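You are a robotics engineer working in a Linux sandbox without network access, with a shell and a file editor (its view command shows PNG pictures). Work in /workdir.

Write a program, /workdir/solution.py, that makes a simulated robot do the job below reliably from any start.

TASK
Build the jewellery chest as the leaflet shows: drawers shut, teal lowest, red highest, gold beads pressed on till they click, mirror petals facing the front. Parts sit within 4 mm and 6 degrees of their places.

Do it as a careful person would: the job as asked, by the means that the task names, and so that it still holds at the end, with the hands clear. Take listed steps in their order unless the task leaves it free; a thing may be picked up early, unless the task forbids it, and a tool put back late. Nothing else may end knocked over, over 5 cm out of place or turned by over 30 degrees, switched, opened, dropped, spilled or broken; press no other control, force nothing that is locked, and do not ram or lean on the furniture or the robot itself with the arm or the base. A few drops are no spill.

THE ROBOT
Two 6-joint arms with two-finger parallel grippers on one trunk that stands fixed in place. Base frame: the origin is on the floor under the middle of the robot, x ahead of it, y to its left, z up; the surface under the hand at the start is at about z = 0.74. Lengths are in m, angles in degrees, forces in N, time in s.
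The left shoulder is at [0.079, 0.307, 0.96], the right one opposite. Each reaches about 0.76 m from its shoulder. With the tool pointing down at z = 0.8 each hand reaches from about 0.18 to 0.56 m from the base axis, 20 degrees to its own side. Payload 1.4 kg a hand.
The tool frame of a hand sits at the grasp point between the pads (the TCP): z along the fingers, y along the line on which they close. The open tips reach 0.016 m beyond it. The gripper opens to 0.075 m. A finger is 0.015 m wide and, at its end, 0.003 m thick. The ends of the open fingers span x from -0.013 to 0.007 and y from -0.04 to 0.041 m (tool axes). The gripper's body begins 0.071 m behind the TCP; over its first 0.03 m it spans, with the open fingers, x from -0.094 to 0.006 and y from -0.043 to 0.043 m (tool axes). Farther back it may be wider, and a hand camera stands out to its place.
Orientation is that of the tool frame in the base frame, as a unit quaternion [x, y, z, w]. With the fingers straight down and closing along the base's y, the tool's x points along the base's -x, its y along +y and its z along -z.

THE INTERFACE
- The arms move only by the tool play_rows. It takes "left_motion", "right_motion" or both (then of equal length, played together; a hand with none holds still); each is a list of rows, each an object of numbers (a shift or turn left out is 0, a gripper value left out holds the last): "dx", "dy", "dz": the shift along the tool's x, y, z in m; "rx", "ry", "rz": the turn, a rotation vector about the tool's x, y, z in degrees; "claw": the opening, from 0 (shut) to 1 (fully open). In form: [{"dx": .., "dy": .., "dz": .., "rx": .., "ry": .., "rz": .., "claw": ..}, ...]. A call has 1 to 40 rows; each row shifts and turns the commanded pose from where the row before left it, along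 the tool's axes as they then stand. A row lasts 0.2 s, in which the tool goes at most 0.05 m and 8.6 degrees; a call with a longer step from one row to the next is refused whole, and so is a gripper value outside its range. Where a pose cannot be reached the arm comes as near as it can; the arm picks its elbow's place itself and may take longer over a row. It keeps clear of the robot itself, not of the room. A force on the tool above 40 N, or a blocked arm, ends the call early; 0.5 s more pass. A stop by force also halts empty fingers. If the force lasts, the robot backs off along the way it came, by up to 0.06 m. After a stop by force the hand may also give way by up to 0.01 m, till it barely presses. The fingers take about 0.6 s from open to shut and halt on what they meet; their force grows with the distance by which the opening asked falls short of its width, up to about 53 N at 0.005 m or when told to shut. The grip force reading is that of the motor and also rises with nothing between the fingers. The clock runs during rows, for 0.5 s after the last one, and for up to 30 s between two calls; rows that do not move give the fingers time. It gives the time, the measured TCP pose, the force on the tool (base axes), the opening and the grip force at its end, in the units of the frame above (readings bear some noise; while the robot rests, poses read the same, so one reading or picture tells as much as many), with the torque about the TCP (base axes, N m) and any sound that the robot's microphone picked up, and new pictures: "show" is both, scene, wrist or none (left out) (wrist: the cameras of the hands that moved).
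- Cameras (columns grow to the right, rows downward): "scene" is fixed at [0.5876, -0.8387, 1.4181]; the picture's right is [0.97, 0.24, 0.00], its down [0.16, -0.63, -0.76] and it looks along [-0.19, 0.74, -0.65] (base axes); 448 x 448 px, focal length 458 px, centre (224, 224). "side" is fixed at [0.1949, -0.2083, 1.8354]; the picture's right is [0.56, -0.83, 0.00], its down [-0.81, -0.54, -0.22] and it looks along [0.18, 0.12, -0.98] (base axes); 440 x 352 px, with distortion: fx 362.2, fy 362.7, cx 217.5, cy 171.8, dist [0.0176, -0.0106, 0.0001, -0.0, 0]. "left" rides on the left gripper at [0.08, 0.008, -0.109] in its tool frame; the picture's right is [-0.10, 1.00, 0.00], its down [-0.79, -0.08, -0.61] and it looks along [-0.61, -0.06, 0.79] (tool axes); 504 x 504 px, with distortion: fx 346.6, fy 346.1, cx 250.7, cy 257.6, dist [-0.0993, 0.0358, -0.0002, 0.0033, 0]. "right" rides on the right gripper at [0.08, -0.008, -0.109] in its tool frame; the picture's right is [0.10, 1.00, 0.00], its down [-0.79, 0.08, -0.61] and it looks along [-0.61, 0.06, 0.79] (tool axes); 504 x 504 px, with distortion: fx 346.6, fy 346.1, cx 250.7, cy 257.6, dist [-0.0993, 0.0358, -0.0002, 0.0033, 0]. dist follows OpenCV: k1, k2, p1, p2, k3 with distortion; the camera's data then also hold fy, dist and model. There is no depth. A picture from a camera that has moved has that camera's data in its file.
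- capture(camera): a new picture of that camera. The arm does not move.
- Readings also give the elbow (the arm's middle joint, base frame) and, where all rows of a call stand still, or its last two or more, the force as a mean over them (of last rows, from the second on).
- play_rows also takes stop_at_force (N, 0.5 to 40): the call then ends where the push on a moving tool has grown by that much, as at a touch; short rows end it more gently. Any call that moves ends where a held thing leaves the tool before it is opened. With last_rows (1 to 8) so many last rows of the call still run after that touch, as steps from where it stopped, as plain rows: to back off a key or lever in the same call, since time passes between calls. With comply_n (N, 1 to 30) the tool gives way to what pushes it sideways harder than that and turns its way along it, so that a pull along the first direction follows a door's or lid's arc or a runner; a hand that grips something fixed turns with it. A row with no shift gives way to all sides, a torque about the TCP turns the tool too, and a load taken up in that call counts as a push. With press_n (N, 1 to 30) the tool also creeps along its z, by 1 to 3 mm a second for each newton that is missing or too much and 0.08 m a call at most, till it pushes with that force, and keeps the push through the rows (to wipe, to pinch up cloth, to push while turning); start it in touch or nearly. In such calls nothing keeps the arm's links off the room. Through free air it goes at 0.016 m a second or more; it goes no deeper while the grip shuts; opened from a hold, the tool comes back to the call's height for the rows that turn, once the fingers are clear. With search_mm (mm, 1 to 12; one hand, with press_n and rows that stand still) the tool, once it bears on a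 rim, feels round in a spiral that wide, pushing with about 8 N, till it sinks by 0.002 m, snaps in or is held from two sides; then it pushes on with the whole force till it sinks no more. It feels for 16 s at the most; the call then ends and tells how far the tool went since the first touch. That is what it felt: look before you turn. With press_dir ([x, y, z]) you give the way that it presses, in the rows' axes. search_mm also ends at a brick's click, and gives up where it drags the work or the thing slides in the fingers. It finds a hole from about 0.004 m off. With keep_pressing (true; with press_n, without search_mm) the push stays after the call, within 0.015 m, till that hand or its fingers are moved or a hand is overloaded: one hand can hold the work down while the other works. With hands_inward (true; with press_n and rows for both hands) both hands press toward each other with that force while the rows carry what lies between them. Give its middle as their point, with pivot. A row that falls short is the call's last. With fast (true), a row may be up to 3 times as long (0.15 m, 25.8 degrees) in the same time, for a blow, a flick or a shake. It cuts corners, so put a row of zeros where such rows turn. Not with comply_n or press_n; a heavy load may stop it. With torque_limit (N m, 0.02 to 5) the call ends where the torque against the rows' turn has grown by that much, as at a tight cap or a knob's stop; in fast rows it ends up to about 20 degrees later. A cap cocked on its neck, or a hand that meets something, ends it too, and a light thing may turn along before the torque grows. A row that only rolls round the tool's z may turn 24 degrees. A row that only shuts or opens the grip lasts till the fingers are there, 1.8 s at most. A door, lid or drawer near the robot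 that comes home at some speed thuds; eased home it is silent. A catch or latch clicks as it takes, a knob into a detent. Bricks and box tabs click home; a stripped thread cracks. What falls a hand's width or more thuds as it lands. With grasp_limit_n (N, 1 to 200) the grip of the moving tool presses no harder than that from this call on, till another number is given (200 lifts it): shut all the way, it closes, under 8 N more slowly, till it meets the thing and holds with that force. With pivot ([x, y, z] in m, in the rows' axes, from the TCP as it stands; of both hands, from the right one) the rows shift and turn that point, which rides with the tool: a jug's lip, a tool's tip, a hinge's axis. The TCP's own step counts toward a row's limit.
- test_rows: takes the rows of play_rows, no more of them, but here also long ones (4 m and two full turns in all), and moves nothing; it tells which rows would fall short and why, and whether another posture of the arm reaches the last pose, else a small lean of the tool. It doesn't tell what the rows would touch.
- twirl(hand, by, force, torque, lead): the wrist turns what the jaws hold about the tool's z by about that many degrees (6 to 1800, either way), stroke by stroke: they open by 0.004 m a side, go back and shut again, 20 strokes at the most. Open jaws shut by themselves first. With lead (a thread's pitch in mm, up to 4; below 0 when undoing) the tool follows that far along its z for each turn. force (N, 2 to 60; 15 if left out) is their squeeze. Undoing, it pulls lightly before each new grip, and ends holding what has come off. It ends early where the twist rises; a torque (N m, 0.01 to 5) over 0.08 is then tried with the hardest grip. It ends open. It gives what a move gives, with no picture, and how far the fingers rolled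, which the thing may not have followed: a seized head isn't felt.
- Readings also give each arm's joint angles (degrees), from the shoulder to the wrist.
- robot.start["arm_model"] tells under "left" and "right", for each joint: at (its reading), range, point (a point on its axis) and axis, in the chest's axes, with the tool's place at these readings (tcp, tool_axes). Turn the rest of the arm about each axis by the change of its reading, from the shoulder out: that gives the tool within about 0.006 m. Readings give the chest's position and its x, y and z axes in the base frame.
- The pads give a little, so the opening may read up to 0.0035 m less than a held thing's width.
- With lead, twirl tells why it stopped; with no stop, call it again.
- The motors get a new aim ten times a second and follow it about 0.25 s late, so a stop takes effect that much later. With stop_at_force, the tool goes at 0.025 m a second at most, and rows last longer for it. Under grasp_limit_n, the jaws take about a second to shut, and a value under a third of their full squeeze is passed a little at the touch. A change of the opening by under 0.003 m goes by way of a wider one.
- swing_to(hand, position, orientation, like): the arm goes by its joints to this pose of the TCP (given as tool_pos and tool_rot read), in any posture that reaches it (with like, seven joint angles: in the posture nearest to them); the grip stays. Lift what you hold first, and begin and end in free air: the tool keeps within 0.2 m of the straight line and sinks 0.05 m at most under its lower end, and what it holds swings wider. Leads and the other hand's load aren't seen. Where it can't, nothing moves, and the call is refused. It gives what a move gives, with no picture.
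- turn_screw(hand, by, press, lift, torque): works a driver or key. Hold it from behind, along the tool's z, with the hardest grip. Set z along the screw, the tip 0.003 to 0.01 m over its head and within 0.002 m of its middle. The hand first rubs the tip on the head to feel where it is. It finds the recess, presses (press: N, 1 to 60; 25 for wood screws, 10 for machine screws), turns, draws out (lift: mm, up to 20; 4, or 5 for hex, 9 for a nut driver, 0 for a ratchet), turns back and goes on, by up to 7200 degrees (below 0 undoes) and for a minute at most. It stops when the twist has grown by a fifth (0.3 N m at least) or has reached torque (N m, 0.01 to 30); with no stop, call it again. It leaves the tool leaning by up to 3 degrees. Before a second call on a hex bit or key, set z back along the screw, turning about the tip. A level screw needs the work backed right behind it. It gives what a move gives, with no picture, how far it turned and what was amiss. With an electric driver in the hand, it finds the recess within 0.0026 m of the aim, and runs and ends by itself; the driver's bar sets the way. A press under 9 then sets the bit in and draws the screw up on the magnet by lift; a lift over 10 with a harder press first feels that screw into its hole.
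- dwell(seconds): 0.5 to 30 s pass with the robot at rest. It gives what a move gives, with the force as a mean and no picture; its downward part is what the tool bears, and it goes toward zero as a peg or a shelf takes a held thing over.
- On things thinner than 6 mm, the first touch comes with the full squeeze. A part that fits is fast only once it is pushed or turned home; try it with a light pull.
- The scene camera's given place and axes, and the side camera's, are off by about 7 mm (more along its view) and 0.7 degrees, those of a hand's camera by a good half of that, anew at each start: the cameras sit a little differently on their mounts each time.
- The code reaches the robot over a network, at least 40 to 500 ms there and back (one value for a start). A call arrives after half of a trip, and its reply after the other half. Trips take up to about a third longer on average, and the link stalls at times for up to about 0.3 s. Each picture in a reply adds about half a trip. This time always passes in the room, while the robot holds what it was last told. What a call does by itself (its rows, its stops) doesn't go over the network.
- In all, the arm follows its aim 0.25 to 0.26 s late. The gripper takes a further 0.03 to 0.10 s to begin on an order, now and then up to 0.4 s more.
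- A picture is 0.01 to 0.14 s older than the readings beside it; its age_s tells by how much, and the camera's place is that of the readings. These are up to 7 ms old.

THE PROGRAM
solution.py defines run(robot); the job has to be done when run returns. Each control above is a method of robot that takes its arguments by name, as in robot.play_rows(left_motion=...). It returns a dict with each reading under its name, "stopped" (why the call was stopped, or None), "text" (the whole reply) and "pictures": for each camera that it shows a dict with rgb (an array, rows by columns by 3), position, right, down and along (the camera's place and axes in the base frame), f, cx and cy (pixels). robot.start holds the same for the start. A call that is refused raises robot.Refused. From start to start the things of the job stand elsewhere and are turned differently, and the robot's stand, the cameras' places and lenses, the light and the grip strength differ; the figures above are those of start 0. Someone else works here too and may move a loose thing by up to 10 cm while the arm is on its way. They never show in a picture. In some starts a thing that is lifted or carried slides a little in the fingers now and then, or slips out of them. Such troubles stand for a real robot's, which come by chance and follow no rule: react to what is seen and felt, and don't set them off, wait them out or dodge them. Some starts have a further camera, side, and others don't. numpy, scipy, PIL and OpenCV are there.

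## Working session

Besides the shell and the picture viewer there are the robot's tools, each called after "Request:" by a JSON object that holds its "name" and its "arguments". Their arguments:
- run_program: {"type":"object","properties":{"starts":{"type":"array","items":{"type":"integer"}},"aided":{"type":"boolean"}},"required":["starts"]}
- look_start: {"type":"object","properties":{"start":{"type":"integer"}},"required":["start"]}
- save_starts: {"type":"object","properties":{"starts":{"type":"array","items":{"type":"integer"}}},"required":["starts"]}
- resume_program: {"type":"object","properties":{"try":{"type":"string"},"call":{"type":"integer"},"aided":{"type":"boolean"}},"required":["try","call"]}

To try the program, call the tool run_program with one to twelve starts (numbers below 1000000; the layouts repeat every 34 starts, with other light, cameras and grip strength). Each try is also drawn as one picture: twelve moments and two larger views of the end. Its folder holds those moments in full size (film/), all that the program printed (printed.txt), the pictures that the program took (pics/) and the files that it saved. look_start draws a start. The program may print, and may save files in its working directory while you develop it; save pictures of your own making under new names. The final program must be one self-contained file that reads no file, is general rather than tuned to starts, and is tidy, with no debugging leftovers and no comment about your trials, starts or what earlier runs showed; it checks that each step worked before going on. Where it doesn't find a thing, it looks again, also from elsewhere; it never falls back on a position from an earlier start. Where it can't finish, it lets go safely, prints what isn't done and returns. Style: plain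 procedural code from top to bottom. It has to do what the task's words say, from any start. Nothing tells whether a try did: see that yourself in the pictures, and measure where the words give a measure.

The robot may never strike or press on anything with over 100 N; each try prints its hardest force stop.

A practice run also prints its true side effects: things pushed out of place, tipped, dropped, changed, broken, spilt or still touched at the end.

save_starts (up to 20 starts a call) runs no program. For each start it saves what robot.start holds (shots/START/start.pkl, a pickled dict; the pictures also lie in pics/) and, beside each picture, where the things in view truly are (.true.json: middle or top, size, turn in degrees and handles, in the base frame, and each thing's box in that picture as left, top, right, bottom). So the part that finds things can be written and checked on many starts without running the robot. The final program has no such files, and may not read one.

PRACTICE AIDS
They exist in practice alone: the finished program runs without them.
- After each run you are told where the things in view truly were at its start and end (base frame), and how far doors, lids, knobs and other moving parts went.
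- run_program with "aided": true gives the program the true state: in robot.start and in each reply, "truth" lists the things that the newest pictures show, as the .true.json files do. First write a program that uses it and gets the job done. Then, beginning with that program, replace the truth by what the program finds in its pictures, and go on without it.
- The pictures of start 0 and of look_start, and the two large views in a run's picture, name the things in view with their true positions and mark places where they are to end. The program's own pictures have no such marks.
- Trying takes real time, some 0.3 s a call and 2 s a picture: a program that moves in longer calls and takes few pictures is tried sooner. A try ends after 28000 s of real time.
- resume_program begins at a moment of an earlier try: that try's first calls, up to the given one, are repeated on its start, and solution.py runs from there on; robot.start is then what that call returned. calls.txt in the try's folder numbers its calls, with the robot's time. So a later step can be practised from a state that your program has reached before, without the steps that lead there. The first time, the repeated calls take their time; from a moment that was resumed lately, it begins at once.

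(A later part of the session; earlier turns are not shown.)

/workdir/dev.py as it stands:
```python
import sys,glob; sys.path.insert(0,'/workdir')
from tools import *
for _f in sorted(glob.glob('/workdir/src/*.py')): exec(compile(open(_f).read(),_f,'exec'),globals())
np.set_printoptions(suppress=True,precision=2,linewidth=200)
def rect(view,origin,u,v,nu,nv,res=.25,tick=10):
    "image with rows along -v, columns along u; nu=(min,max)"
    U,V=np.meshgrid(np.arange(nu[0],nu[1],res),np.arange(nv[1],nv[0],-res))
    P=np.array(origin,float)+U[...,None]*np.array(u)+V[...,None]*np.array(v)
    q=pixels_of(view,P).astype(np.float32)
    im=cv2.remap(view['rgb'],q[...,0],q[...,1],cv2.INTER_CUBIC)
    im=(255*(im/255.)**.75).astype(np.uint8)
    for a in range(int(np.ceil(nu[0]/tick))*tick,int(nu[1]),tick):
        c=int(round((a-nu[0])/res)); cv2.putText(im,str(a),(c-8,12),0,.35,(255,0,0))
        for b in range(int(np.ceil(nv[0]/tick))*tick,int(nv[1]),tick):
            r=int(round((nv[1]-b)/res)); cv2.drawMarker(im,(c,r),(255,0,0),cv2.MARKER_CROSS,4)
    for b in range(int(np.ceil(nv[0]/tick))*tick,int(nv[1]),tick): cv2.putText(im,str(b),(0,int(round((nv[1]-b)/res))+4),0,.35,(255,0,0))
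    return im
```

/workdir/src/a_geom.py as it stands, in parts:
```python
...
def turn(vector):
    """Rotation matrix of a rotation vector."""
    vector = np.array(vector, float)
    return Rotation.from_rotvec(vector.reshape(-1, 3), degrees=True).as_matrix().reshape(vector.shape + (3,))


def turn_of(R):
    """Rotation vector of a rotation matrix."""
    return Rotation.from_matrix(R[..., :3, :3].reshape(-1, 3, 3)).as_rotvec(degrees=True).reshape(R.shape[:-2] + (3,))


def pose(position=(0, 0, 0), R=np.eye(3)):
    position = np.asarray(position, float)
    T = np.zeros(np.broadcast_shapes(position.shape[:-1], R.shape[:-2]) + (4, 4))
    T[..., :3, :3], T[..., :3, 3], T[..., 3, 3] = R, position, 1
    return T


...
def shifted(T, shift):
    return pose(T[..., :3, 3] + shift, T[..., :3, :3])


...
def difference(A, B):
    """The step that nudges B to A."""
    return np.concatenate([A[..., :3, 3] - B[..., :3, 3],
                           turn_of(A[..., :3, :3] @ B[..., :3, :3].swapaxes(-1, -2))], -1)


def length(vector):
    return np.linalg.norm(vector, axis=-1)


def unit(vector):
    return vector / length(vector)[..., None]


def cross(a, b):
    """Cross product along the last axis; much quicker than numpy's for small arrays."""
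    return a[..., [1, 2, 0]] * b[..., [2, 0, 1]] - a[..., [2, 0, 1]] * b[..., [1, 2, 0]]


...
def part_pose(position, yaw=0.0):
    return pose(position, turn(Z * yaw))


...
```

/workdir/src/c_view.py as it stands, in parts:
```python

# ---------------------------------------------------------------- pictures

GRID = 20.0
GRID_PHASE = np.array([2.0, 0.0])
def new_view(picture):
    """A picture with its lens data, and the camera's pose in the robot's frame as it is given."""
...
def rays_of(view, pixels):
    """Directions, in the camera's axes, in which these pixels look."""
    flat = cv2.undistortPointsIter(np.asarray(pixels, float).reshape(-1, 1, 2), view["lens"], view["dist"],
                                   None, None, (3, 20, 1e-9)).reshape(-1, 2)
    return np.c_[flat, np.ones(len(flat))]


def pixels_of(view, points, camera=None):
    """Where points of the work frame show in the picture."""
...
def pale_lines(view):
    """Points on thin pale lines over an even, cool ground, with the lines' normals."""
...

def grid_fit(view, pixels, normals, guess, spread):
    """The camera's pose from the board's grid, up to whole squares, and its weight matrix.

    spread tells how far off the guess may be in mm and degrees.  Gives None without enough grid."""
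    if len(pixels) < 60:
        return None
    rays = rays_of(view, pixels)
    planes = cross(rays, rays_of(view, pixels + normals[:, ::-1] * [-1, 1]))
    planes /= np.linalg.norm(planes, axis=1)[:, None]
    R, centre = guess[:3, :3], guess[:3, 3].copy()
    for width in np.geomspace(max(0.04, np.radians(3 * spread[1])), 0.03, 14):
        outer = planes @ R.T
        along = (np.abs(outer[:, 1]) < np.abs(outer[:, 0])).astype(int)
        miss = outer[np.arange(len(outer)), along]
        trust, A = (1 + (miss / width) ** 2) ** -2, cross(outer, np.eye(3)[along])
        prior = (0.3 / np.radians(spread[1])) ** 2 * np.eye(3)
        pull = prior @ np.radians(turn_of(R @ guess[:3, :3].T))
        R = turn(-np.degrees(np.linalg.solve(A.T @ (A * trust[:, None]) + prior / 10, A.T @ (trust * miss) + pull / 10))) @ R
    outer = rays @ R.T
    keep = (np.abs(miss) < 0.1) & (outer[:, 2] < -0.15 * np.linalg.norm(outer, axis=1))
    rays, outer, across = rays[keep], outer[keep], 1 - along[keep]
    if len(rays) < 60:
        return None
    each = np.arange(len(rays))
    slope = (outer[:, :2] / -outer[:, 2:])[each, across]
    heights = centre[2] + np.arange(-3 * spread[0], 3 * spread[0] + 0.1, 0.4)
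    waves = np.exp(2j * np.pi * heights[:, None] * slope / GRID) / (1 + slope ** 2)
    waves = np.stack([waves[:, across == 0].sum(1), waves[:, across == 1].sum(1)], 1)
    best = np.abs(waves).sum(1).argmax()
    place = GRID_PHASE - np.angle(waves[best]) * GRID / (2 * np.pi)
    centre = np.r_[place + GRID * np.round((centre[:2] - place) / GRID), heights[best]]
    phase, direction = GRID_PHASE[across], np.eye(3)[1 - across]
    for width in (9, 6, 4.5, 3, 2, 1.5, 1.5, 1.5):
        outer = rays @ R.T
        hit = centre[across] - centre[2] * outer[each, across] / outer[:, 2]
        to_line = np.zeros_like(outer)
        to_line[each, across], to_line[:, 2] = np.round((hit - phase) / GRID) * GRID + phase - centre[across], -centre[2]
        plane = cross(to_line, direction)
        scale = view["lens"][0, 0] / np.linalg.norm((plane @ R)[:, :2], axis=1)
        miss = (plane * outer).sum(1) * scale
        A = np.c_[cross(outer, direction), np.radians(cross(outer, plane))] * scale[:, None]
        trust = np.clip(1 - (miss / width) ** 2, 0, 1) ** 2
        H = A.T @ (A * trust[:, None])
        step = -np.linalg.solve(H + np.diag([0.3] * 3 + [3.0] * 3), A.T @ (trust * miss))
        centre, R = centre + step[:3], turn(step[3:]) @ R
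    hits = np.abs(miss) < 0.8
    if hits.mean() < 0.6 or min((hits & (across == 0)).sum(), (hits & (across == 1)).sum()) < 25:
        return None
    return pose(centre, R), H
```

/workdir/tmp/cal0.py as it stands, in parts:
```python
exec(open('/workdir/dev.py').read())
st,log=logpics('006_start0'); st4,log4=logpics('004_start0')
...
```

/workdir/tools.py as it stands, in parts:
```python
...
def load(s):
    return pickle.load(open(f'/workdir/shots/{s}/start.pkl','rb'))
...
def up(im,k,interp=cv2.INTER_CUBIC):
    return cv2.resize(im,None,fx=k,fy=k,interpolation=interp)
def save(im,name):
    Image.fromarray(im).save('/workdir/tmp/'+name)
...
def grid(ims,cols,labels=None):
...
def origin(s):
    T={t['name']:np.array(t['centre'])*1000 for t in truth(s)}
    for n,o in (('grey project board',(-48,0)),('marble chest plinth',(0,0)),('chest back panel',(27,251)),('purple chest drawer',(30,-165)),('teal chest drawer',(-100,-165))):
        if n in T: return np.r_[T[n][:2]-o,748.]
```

View /workdir/tmp/a.png

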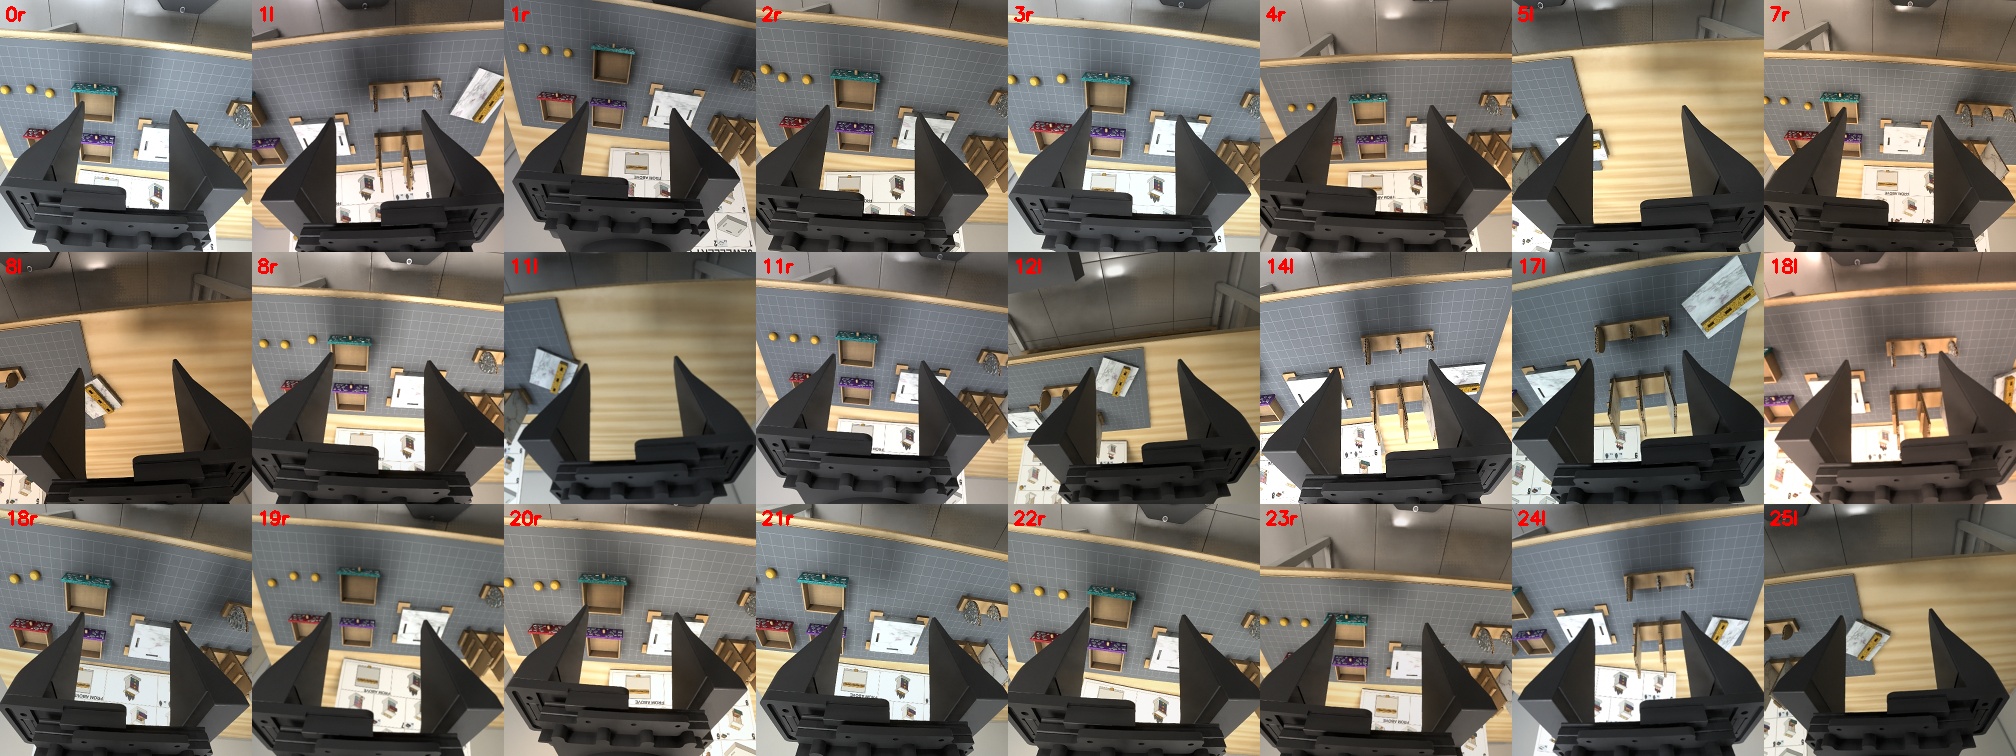

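```bash
cd /workdir; cat > tmp/t9.py <<'E'
exec(open('/workdir/dev.py').read())
src=open('src/c_view.py').read().replace("    if hits.mean() < 0.6","    global DBG; DBG=(rays,miss,R,centre,R1)\n    if hits.mean() < 0.6").replace("    outer = rays @ R.T\n    keep","    R1=R\n    outer = rays @ R.T\n    keep")
exec(src)
ims=[];lab=[]
for s,h in ((0,'right'),(1,'right'),(8,'right'),(14,'left'),(19,'right'),(25,'left')):
    st=load(s)
    v=new_view(st['pictures'][h]); p,n=pale_lines(v)
    g=shifted(v['given'],-origin(s)); f=grid_fit(v,p,n,g,(10,3.5))
    rays,miss,R,c,R1=DBG; im=v['rgb'].copy()
    for q in p: im[int(q[1]+.5),int(q[0]+.5)]=(0,0,255)
    for q,m in zip(pixels_of(v,rays*100,np.eye(4)),miss): im[int(q[1]+.5),int(q[0]+.5)]=(0,255,0) if abs(m)<.8 else (255,0,0)
    print(s,len(p),len(rays),np.mean(abs(miss)<.8),difference(pose(c,R),g),turn_of(R@R1.T),v['lens'][0,0],v['dist'])
    ims.append(im[:400]); lab.append(f'{s}{h[0]}')
save(grid(ims[:24],3,lab),'a.png')
E
python tmp/t9.py
```

```text
0 6589 5174 0.28333977580208736 [-0.39 -3.69 -7.63  1.95  3.68  0.04] [-0.86  0.73  0.55] 346.6 [-0.1   0.04 -0.    0.    0.  ]
1 7038 5818 0.43348229632176005 [-2.64 15.44 25.71  1.9   1.36  2.56] [-2.22 -1.62  0.41] 346.6 [-0.1   0.04 -0.    0.    0.  ]
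8 6132 4916 0.330553295362083 [  2.77  -3.02 -12.55   2.8    3.65  -0.79] [-0.55  0.32  0.79] 346.6 [-0.1   0.04 -0.    0.    0.  ]
14 6700 5332 0.4983120780195049 [ 6.36 -8.84  1.98  1.83  0.86  0.45] [ 2.89  0.06 -0.4 ] 346.6 [-0.1   0.04 -0.    0.    0.  ]
19 6911 5389 0.3444052699944331 [ 6.11 16.06 11.99  1.96  2.62 -0.  ] [-1.33 -0.29  0.67] 346.6 [-0.1   0.04 -0.    0.    0.  ]
25 2607 1554 0.5476190476190477 [ -1.26   2.42 -15.73  -1.18  -2.27   0.35] [ 0.27  0.29 -0.69] 346.6 [-0.1   0.04 -0.    0.    0.  ]
```

View /workdir/tmp/a.png

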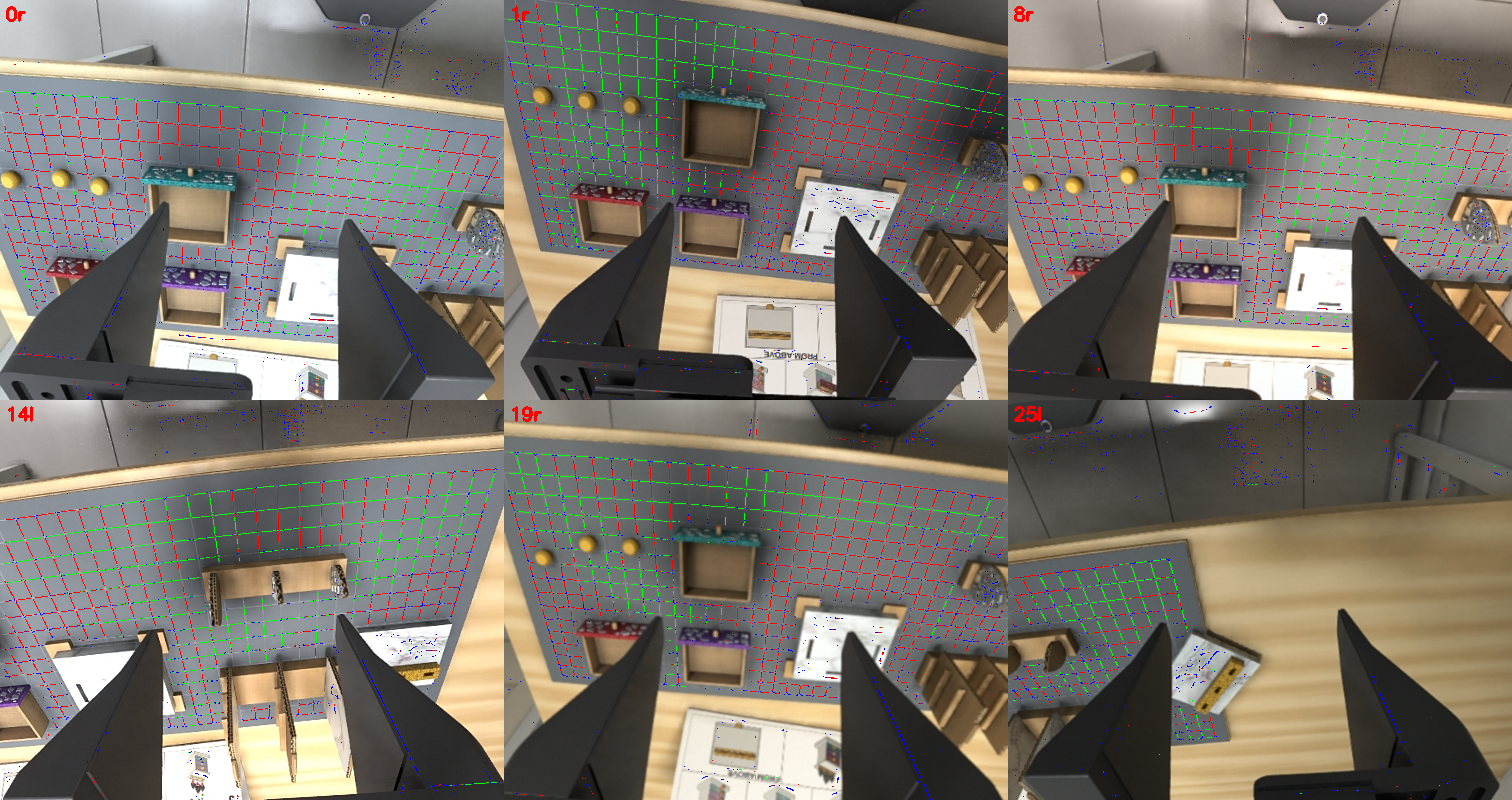

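```bash
cd /workdir; python - <<'E'
s=open('/workdir/src/c_view.py').read()
s=s[:s.index('def grid_fit')]+'''def grid_fit(view, pixels, normals, guess, spread):
    """The camera's pose from the board's grid, up to whole squares, and its weight matrix.

    spread tells how far off the guess may be in mm and degrees.  Gives None without enough grid."""
    if len(pixels) < 80:
        return None
    rays = rays_of(view, pixels)
    planes = unit(cross(rays, rays_of(view, pixels + normals[:, ::-1] * [-1, 1])))
    R, centre = guess[:3, :3], guess[:3, 3].copy()
    for width in np.geomspace(max(0.04, np.radians(3 * spread[1])), 0.03, 10):
        outer = planes @ R.T
        across = (np.abs(outer[:, 1]) > np.abs(outer[:, 0])).astype(int)
        miss, A = outer[np.arange(len(outer)), 1 - across], cross(outer, np.eye(3)[1 - across])
        trust, prior = (1 + (miss / width) ** 2) ** -2, 100 / spread[1] ** 4
        pull = prior * np.radians(turn_of(R @ guess[:3, :3].T))
        R = turn(-np.degrees(np.linalg.solve(A.T @ (A * trust[:, None]) + prior * np.eye(3), A.T @ (trust * miss) + pull))) @ R
    outer = rays @ R.T
    keep = (np.abs(miss) < 0.12) & (outer[:, 2] < -0.15 * length(outer))
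    rays, across, slopes = rays[keep], across[keep], outer[keep, :2] / -outer[keep, 2:]
    if len(rays) < 80:
        return None
    apart = length(slopes[::len(rays) // 40, None] - slopes) * centre[2]
    apart = apart[np.minimum(*[((apart < 45) & (across == k)).sum(1) for k in (0, 1)]).argmax()]
    heights = centre[2] + np.arange(-3 * spread[0], 3 * spread[0] + 0.1, 0.5)
    waves = np.stack([np.exp(2j * np.pi / GRID * heights[:, None] * slopes[(apart < 60) & (across == k), k]).sum(1)
                      for k in (0, 1)], 1)
    best = np.abs(waves).sum(1).argmax()
    place = GRID_PHASE - np.angle(waves[best]) * GRID / (2 * np.pi)
    centre = np.r_[place + GRID * np.round((centre[:2] - place) / GRID), heights[best]]
    each, phase, direction = np.arange(len(rays)), GRID_PHASE[across], np.eye(3)[1 - across]
    for reach, width in zip((60, 60, 80, 110, 150, 200, 280, 900, 900, 900), (6, 4, 4, 3, 3, 3, 3, 2, 1.5, 1.5)):
        outer = rays @ R.T
        hit = centre[across] - centre[2] * outer[each, across] / outer[:, 2]
        to_line = np.zeros_like(outer)
        to_line[each, across], to_line[:, 2] = np.round((hit - phase) / GRID) * GRID + phase - centre[across], -centre[2]
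        plane = cross(to_line, direction)
        scale = view["lens"][0, 0] / length((plane @ R)[:, :2])
        miss = (plane * outer).sum(1) * scale
        A = np.c_[cross(outer, direction), np.radians(cross(outer, plane))] * scale[:, None]
        trust = np.clip(1 - (miss / width) ** 2, 0, 1) ** 2 * (apart < reach)
        H = A.T @ (A * trust[:, None])
        step = -np.linalg.solve(H + np.diag([0.02] * 3 + [1.0] * 3), A.T @ (trust * miss))
        centre, R = centre + step[:3], turn(step[3:]) @ R
    hits = np.abs(miss) < 0.8
    if hits.mean() < 0.65 or min((hits & (across == k)).sum() for k in (0, 1)) < 30:
        return None
    return pose(centre, R), H
'''
open('/workdir/src/c_view.py','w').write(s)
E
cat > tmp/t9.py <<'E'
exec(open('/workdir/dev.py').read())
exec(open('src/c_view.py').read().replace("    if hits.mean() < 0.65","    global DBG; DBG=(hits.mean(),np.median(abs(miss)))\n    if hits.mean() < 0.65"))
for s in range(40):
  st=load(s)
  for h in HANDS:
    v=new_view(st['pictures'][h]); p,n=pale_lines(v)
    g=shifted(v['given'],-origin(s)); r=rays_of(v,p)@g[:3,:3].T; hit=g[:3,3]-r*g[2,3]/r[:,2:]
    k=(abs(hit[:,0]+48)<190)&(abs(hit[:,1])<440)
    f=grid_fit(v,p[k],n[k],g,(10,3.5))
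    print(s,h[0],k.sum(),f is not None,np.array(DBG),end=' | ' if h=='left' or s%2==0 else '\n')
E
python tmp/t9.py;  python tmp/cal0.py | grep -E "^(left|right)|none"
```

```text
0 l 1399 True [0.98 0.15] | 0 r 6080 True [0.98 0.14] | 1 l 5922 True [0.99 0.15] | 1 r 6700 True [0.99 0.16]
2 l 1700 True [0.99 0.13] | 2 r 6523 True [0.99 0.14] | 3 l 1643 True [0.98 0.13] | 3 r 6547 True [0.99 0.14]
4 l 851 True [0.96 0.19] | 4 r 4827 True [0.99 0.16] | 5 l 1740 True [0.99 0.13] | 5 r 7014 True [0.99 0.15]
6 l 1219 True [0.95 0.13] | 6 r 6529 True [0.99 0.14] | 7 l 5062 True [0.99 0.15] | 7 r 5354 True [0.99 0.16]
8 l 1775 True [1.   0.12] | 8 r 5657 True [0.99 0.15] | 9 l 1611 True [0.99 0.13] | 9 r 6021 True [0.98 0.15]
10 l 4333 True [0.99 0.16] | 10 r 4849 True [0.99 0.16] | 11 l 1376 True [0.96 0.16] | 11 r 5730 True [0.99 0.14]
12 l 1753 True [0.96 0.18] | 12 r 1524 True [0.98 0.14] | 13 l 1842 True [0.99 0.14] | 13 r 5682 True [0.99 0.16]
14 l 5998 True [0.99 0.14] | 14 r 6990 True [1.   0.15] | 15 l 1892 True [0.99 0.14] | 15 r 2732 True [0.98 0.14]
16 l 6325 True [0.99 0.15] | 16 r 5700 True [0.98 0.17] | 17 l 5625 True [0.98 0.15] | 17 r 6105 True [0.99 0.14]
18 l 5837 True [0.99 0.16] | 18 r 6198 True [0.99 0.14] | 19 l 1916 True [0.99 0.11] | 19 r 6369 True [0.98 0.17]
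20 l 1683 True [0.99 0.13] | 20 r 6294 True [0.99 0.15] | 21 l 1760 True [0.99 0.13] | 21 r 5846 True [0.99 0.13]
22 l 2058 True [0.98 0.11] | 22 r 5974 True [0.99 0.14] | 23 l 1398 True [0.99 0.15] | 23 r 4913 True [0.99 0.15]
24 l 6318 True [0.98 0.15] | 24 r 2256 True [0.99 0.14] | 25 l 1756 True [0.98 0.13] | 25 r 6246 True [0.99 0.14]
26 l 5469 True [0.98 0.15] | 26 r 5812 True [0.99 0.14] | 27 l 1755 True [0.98 0.13] | 27 r 6647 True [0.98 0.14]
28 l 1153 True [0.98 0.14] | 28 r 4981 True [0.99 0.16] | 29 l 5713 True [0.99 0.15] | 29 r 5768 True [0.99 0.15]
30 l 5393 True [0.99 0.15] | 30 r 6587 True [0.99 0.16] | 31 l 1812 True [0.97 0.13] | 31 r 6507 True [0.99 0.15]
32 l 6665 True [0.98 0.17] | 32 r 6921 True [0.99 0.16] | 33 l 6515 True [0.98 0.16] | 33 r 7168 True [0.99 0.16]
34 l 1468 True [0.97 0.15] | 34 r 5505 True [0.99 0.14] | 35 l 1850 True [0.95 0.16] | 35 r 6687 True [0.99 0.15]
36 l 5667 True [0.99 0.14] | 36 r 5727 True [0.98 0.15] | 37 l 1632 True [0.99 0.12] | 37 r 6409 True [0.99 0.14]
38 l 747 True [0.94 0.21] | 38 r 2525 True [0.98 0.17] | 39 l 1859 True [0.99 0.13] | 39 r 6401 True [0.99 0.15]
left [ 0.09  0.46 -0.74 -4.54 -0.54 -5.22  0.    0.05  0.06  0.34  1.63 -0.   -0.1   4.05 -0.47  0.11 -1.11  0.2  -1.23  1.76 -0.41 -0.4   0.05 -0.09]
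right [ 0.24  0.63  0.1   2.44 -1.55  1.31  0.    0.04  0.07  0.42  1.71  0.   -3.6  -0.79 -1.05 -0.07 -1.43  0.47 -0.86 -1.73 -1.89  0.11 -0.23  0.05]
```

```bash
cd /workdir; sed -i 's/hits.mean() < 0.65/hits.mean() < 0.75/' src/c_view.py; cat > tmp/t8.py <<'E'
exec(open('/workdir/dev.py').read())
V=pickle.load(open('tmp/V.pkl','rb'))
c=np.array([-100,-165,0.])
ims=[rect(V['v',17],c+Z*30,-Y,X,(-55,55),(-50,50),.22),rect(V['v',19],c+Z*30,-Y,X,(-55,55),(-50,50),.22),
 rect(V['v',18],c-X*32,-Y,Z,(-55,55),(-30,70),.22),rect(V['v',20],c+Z*30,-Y,X,(-55,55),(-50,50),.22)]
T=part_pose((-94,403,0),-28); u,w=T[:3,0],T[:3,1]
ims+=[rect(V['v',i],T[:3,3]+Z*z,u,w,(-62,62),(-55,55),.25) for i,z in ((24,22),(25,22),(24,8),(25,8))]
save(grid(ims,4),'a.png')
E
python tmp/t8.py
```

```text
(no output)
```

View /workdir/tmp/a.png

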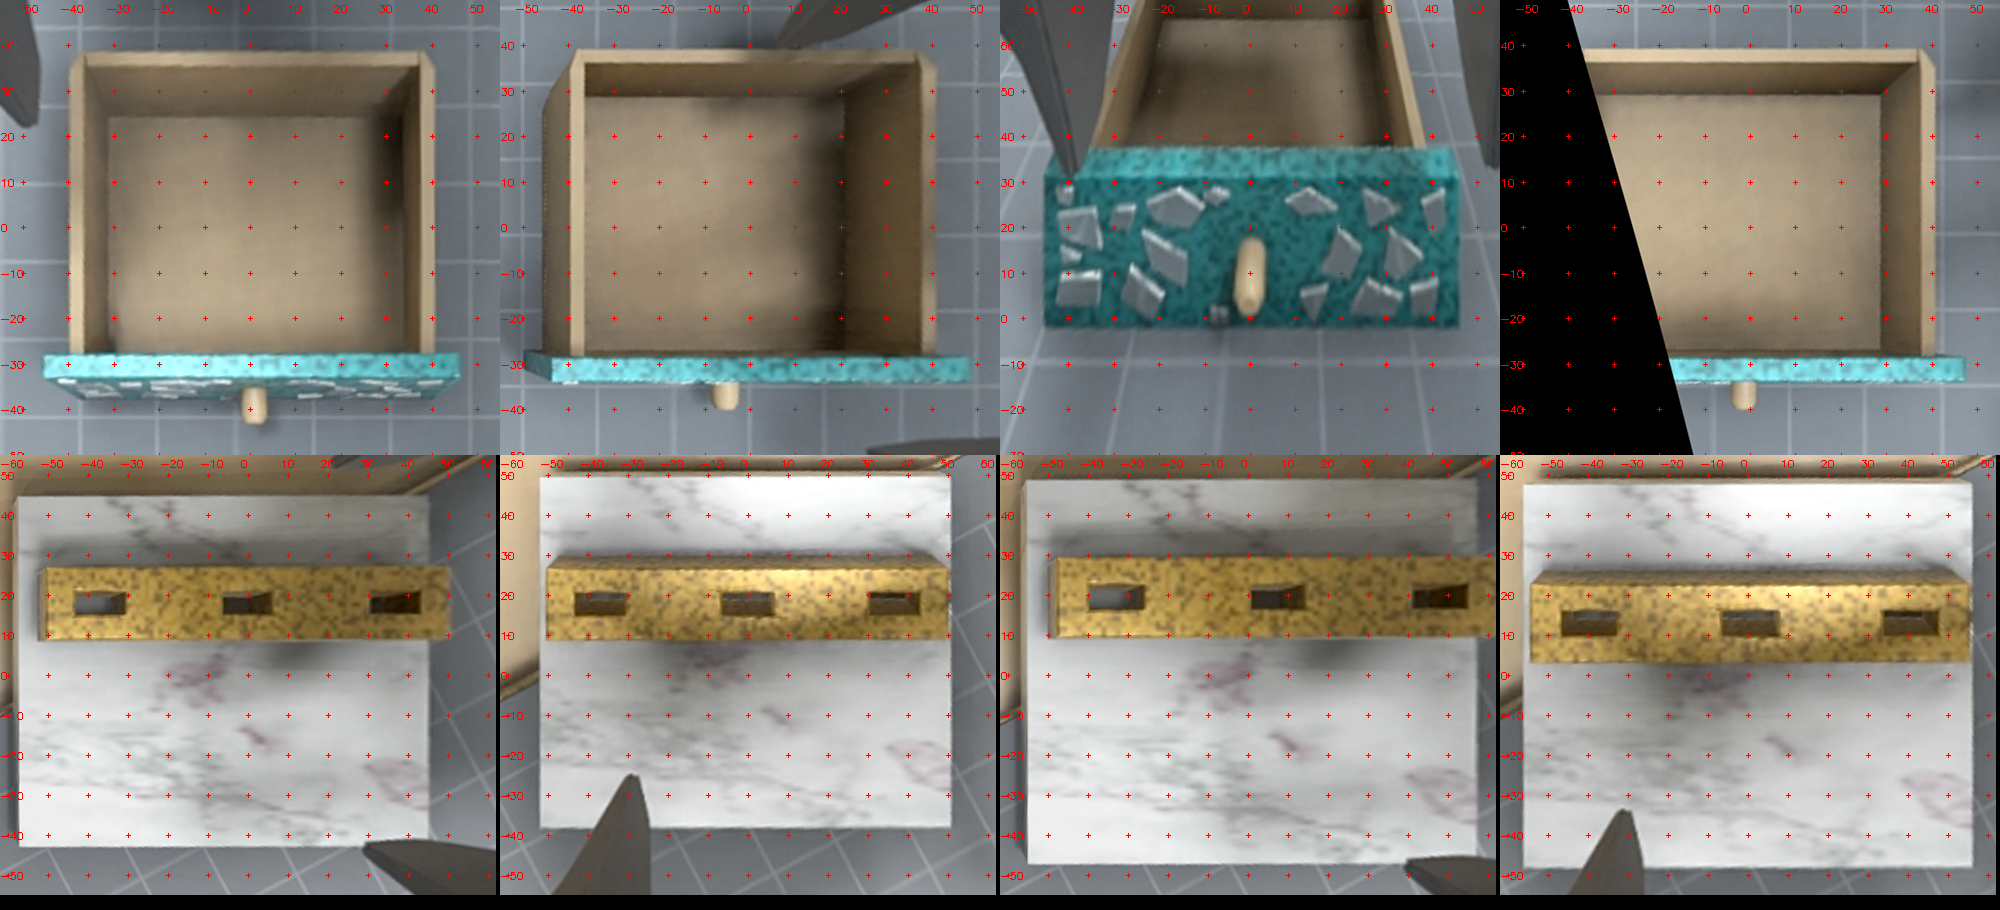

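```bash
cd /workdir; cat > tmp/t8.py <<'E'
exec(open('/workdir/dev.py').read())
V=pickle.load(open('tmp/V.pkl','rb'))
ims=[rect(V['v',15],(-112,133,0),X,Z,(-30,30),(-5,95),.18,5),rect(V['v',14],(-112,133,0),X,Z,(-30,30),(-5,95),.18,5),
 rect(V['v',29],(-113,252,0),X,Z,(-30,30),(-5,95),.18,5),rect(V['v',26],(-113,252,0),X,Z,(-30,30),(-5,95),.18,5),rect(V['v',14],(-113,249,0),X,Z,(-30,30),(-5,95),.18,5)]
a=grid(ims,5)
ims=[rect(V['v',i],(0,0,12),-Y,X,(-78,78),(-70,70),.33) for i in (5,12)]+[up(V['v',21]['rgb'][140:230,110:380],2.6)]
b=grid(ims[:2],2); b=np.hstack([b,np.pad(ims[2],((0,b.shape[0]-ims[2].shape[0]),(0,0),(0,0)))]); w=max(a.shape[1],b.shape[1])
save(np.vstack([np.pad(i,((0,0),(0,w-i.shape[1]),(0,0))) for i in (a,b)]),'a.png')
E
python tmp/t8.py
```

```text
(no output)
```

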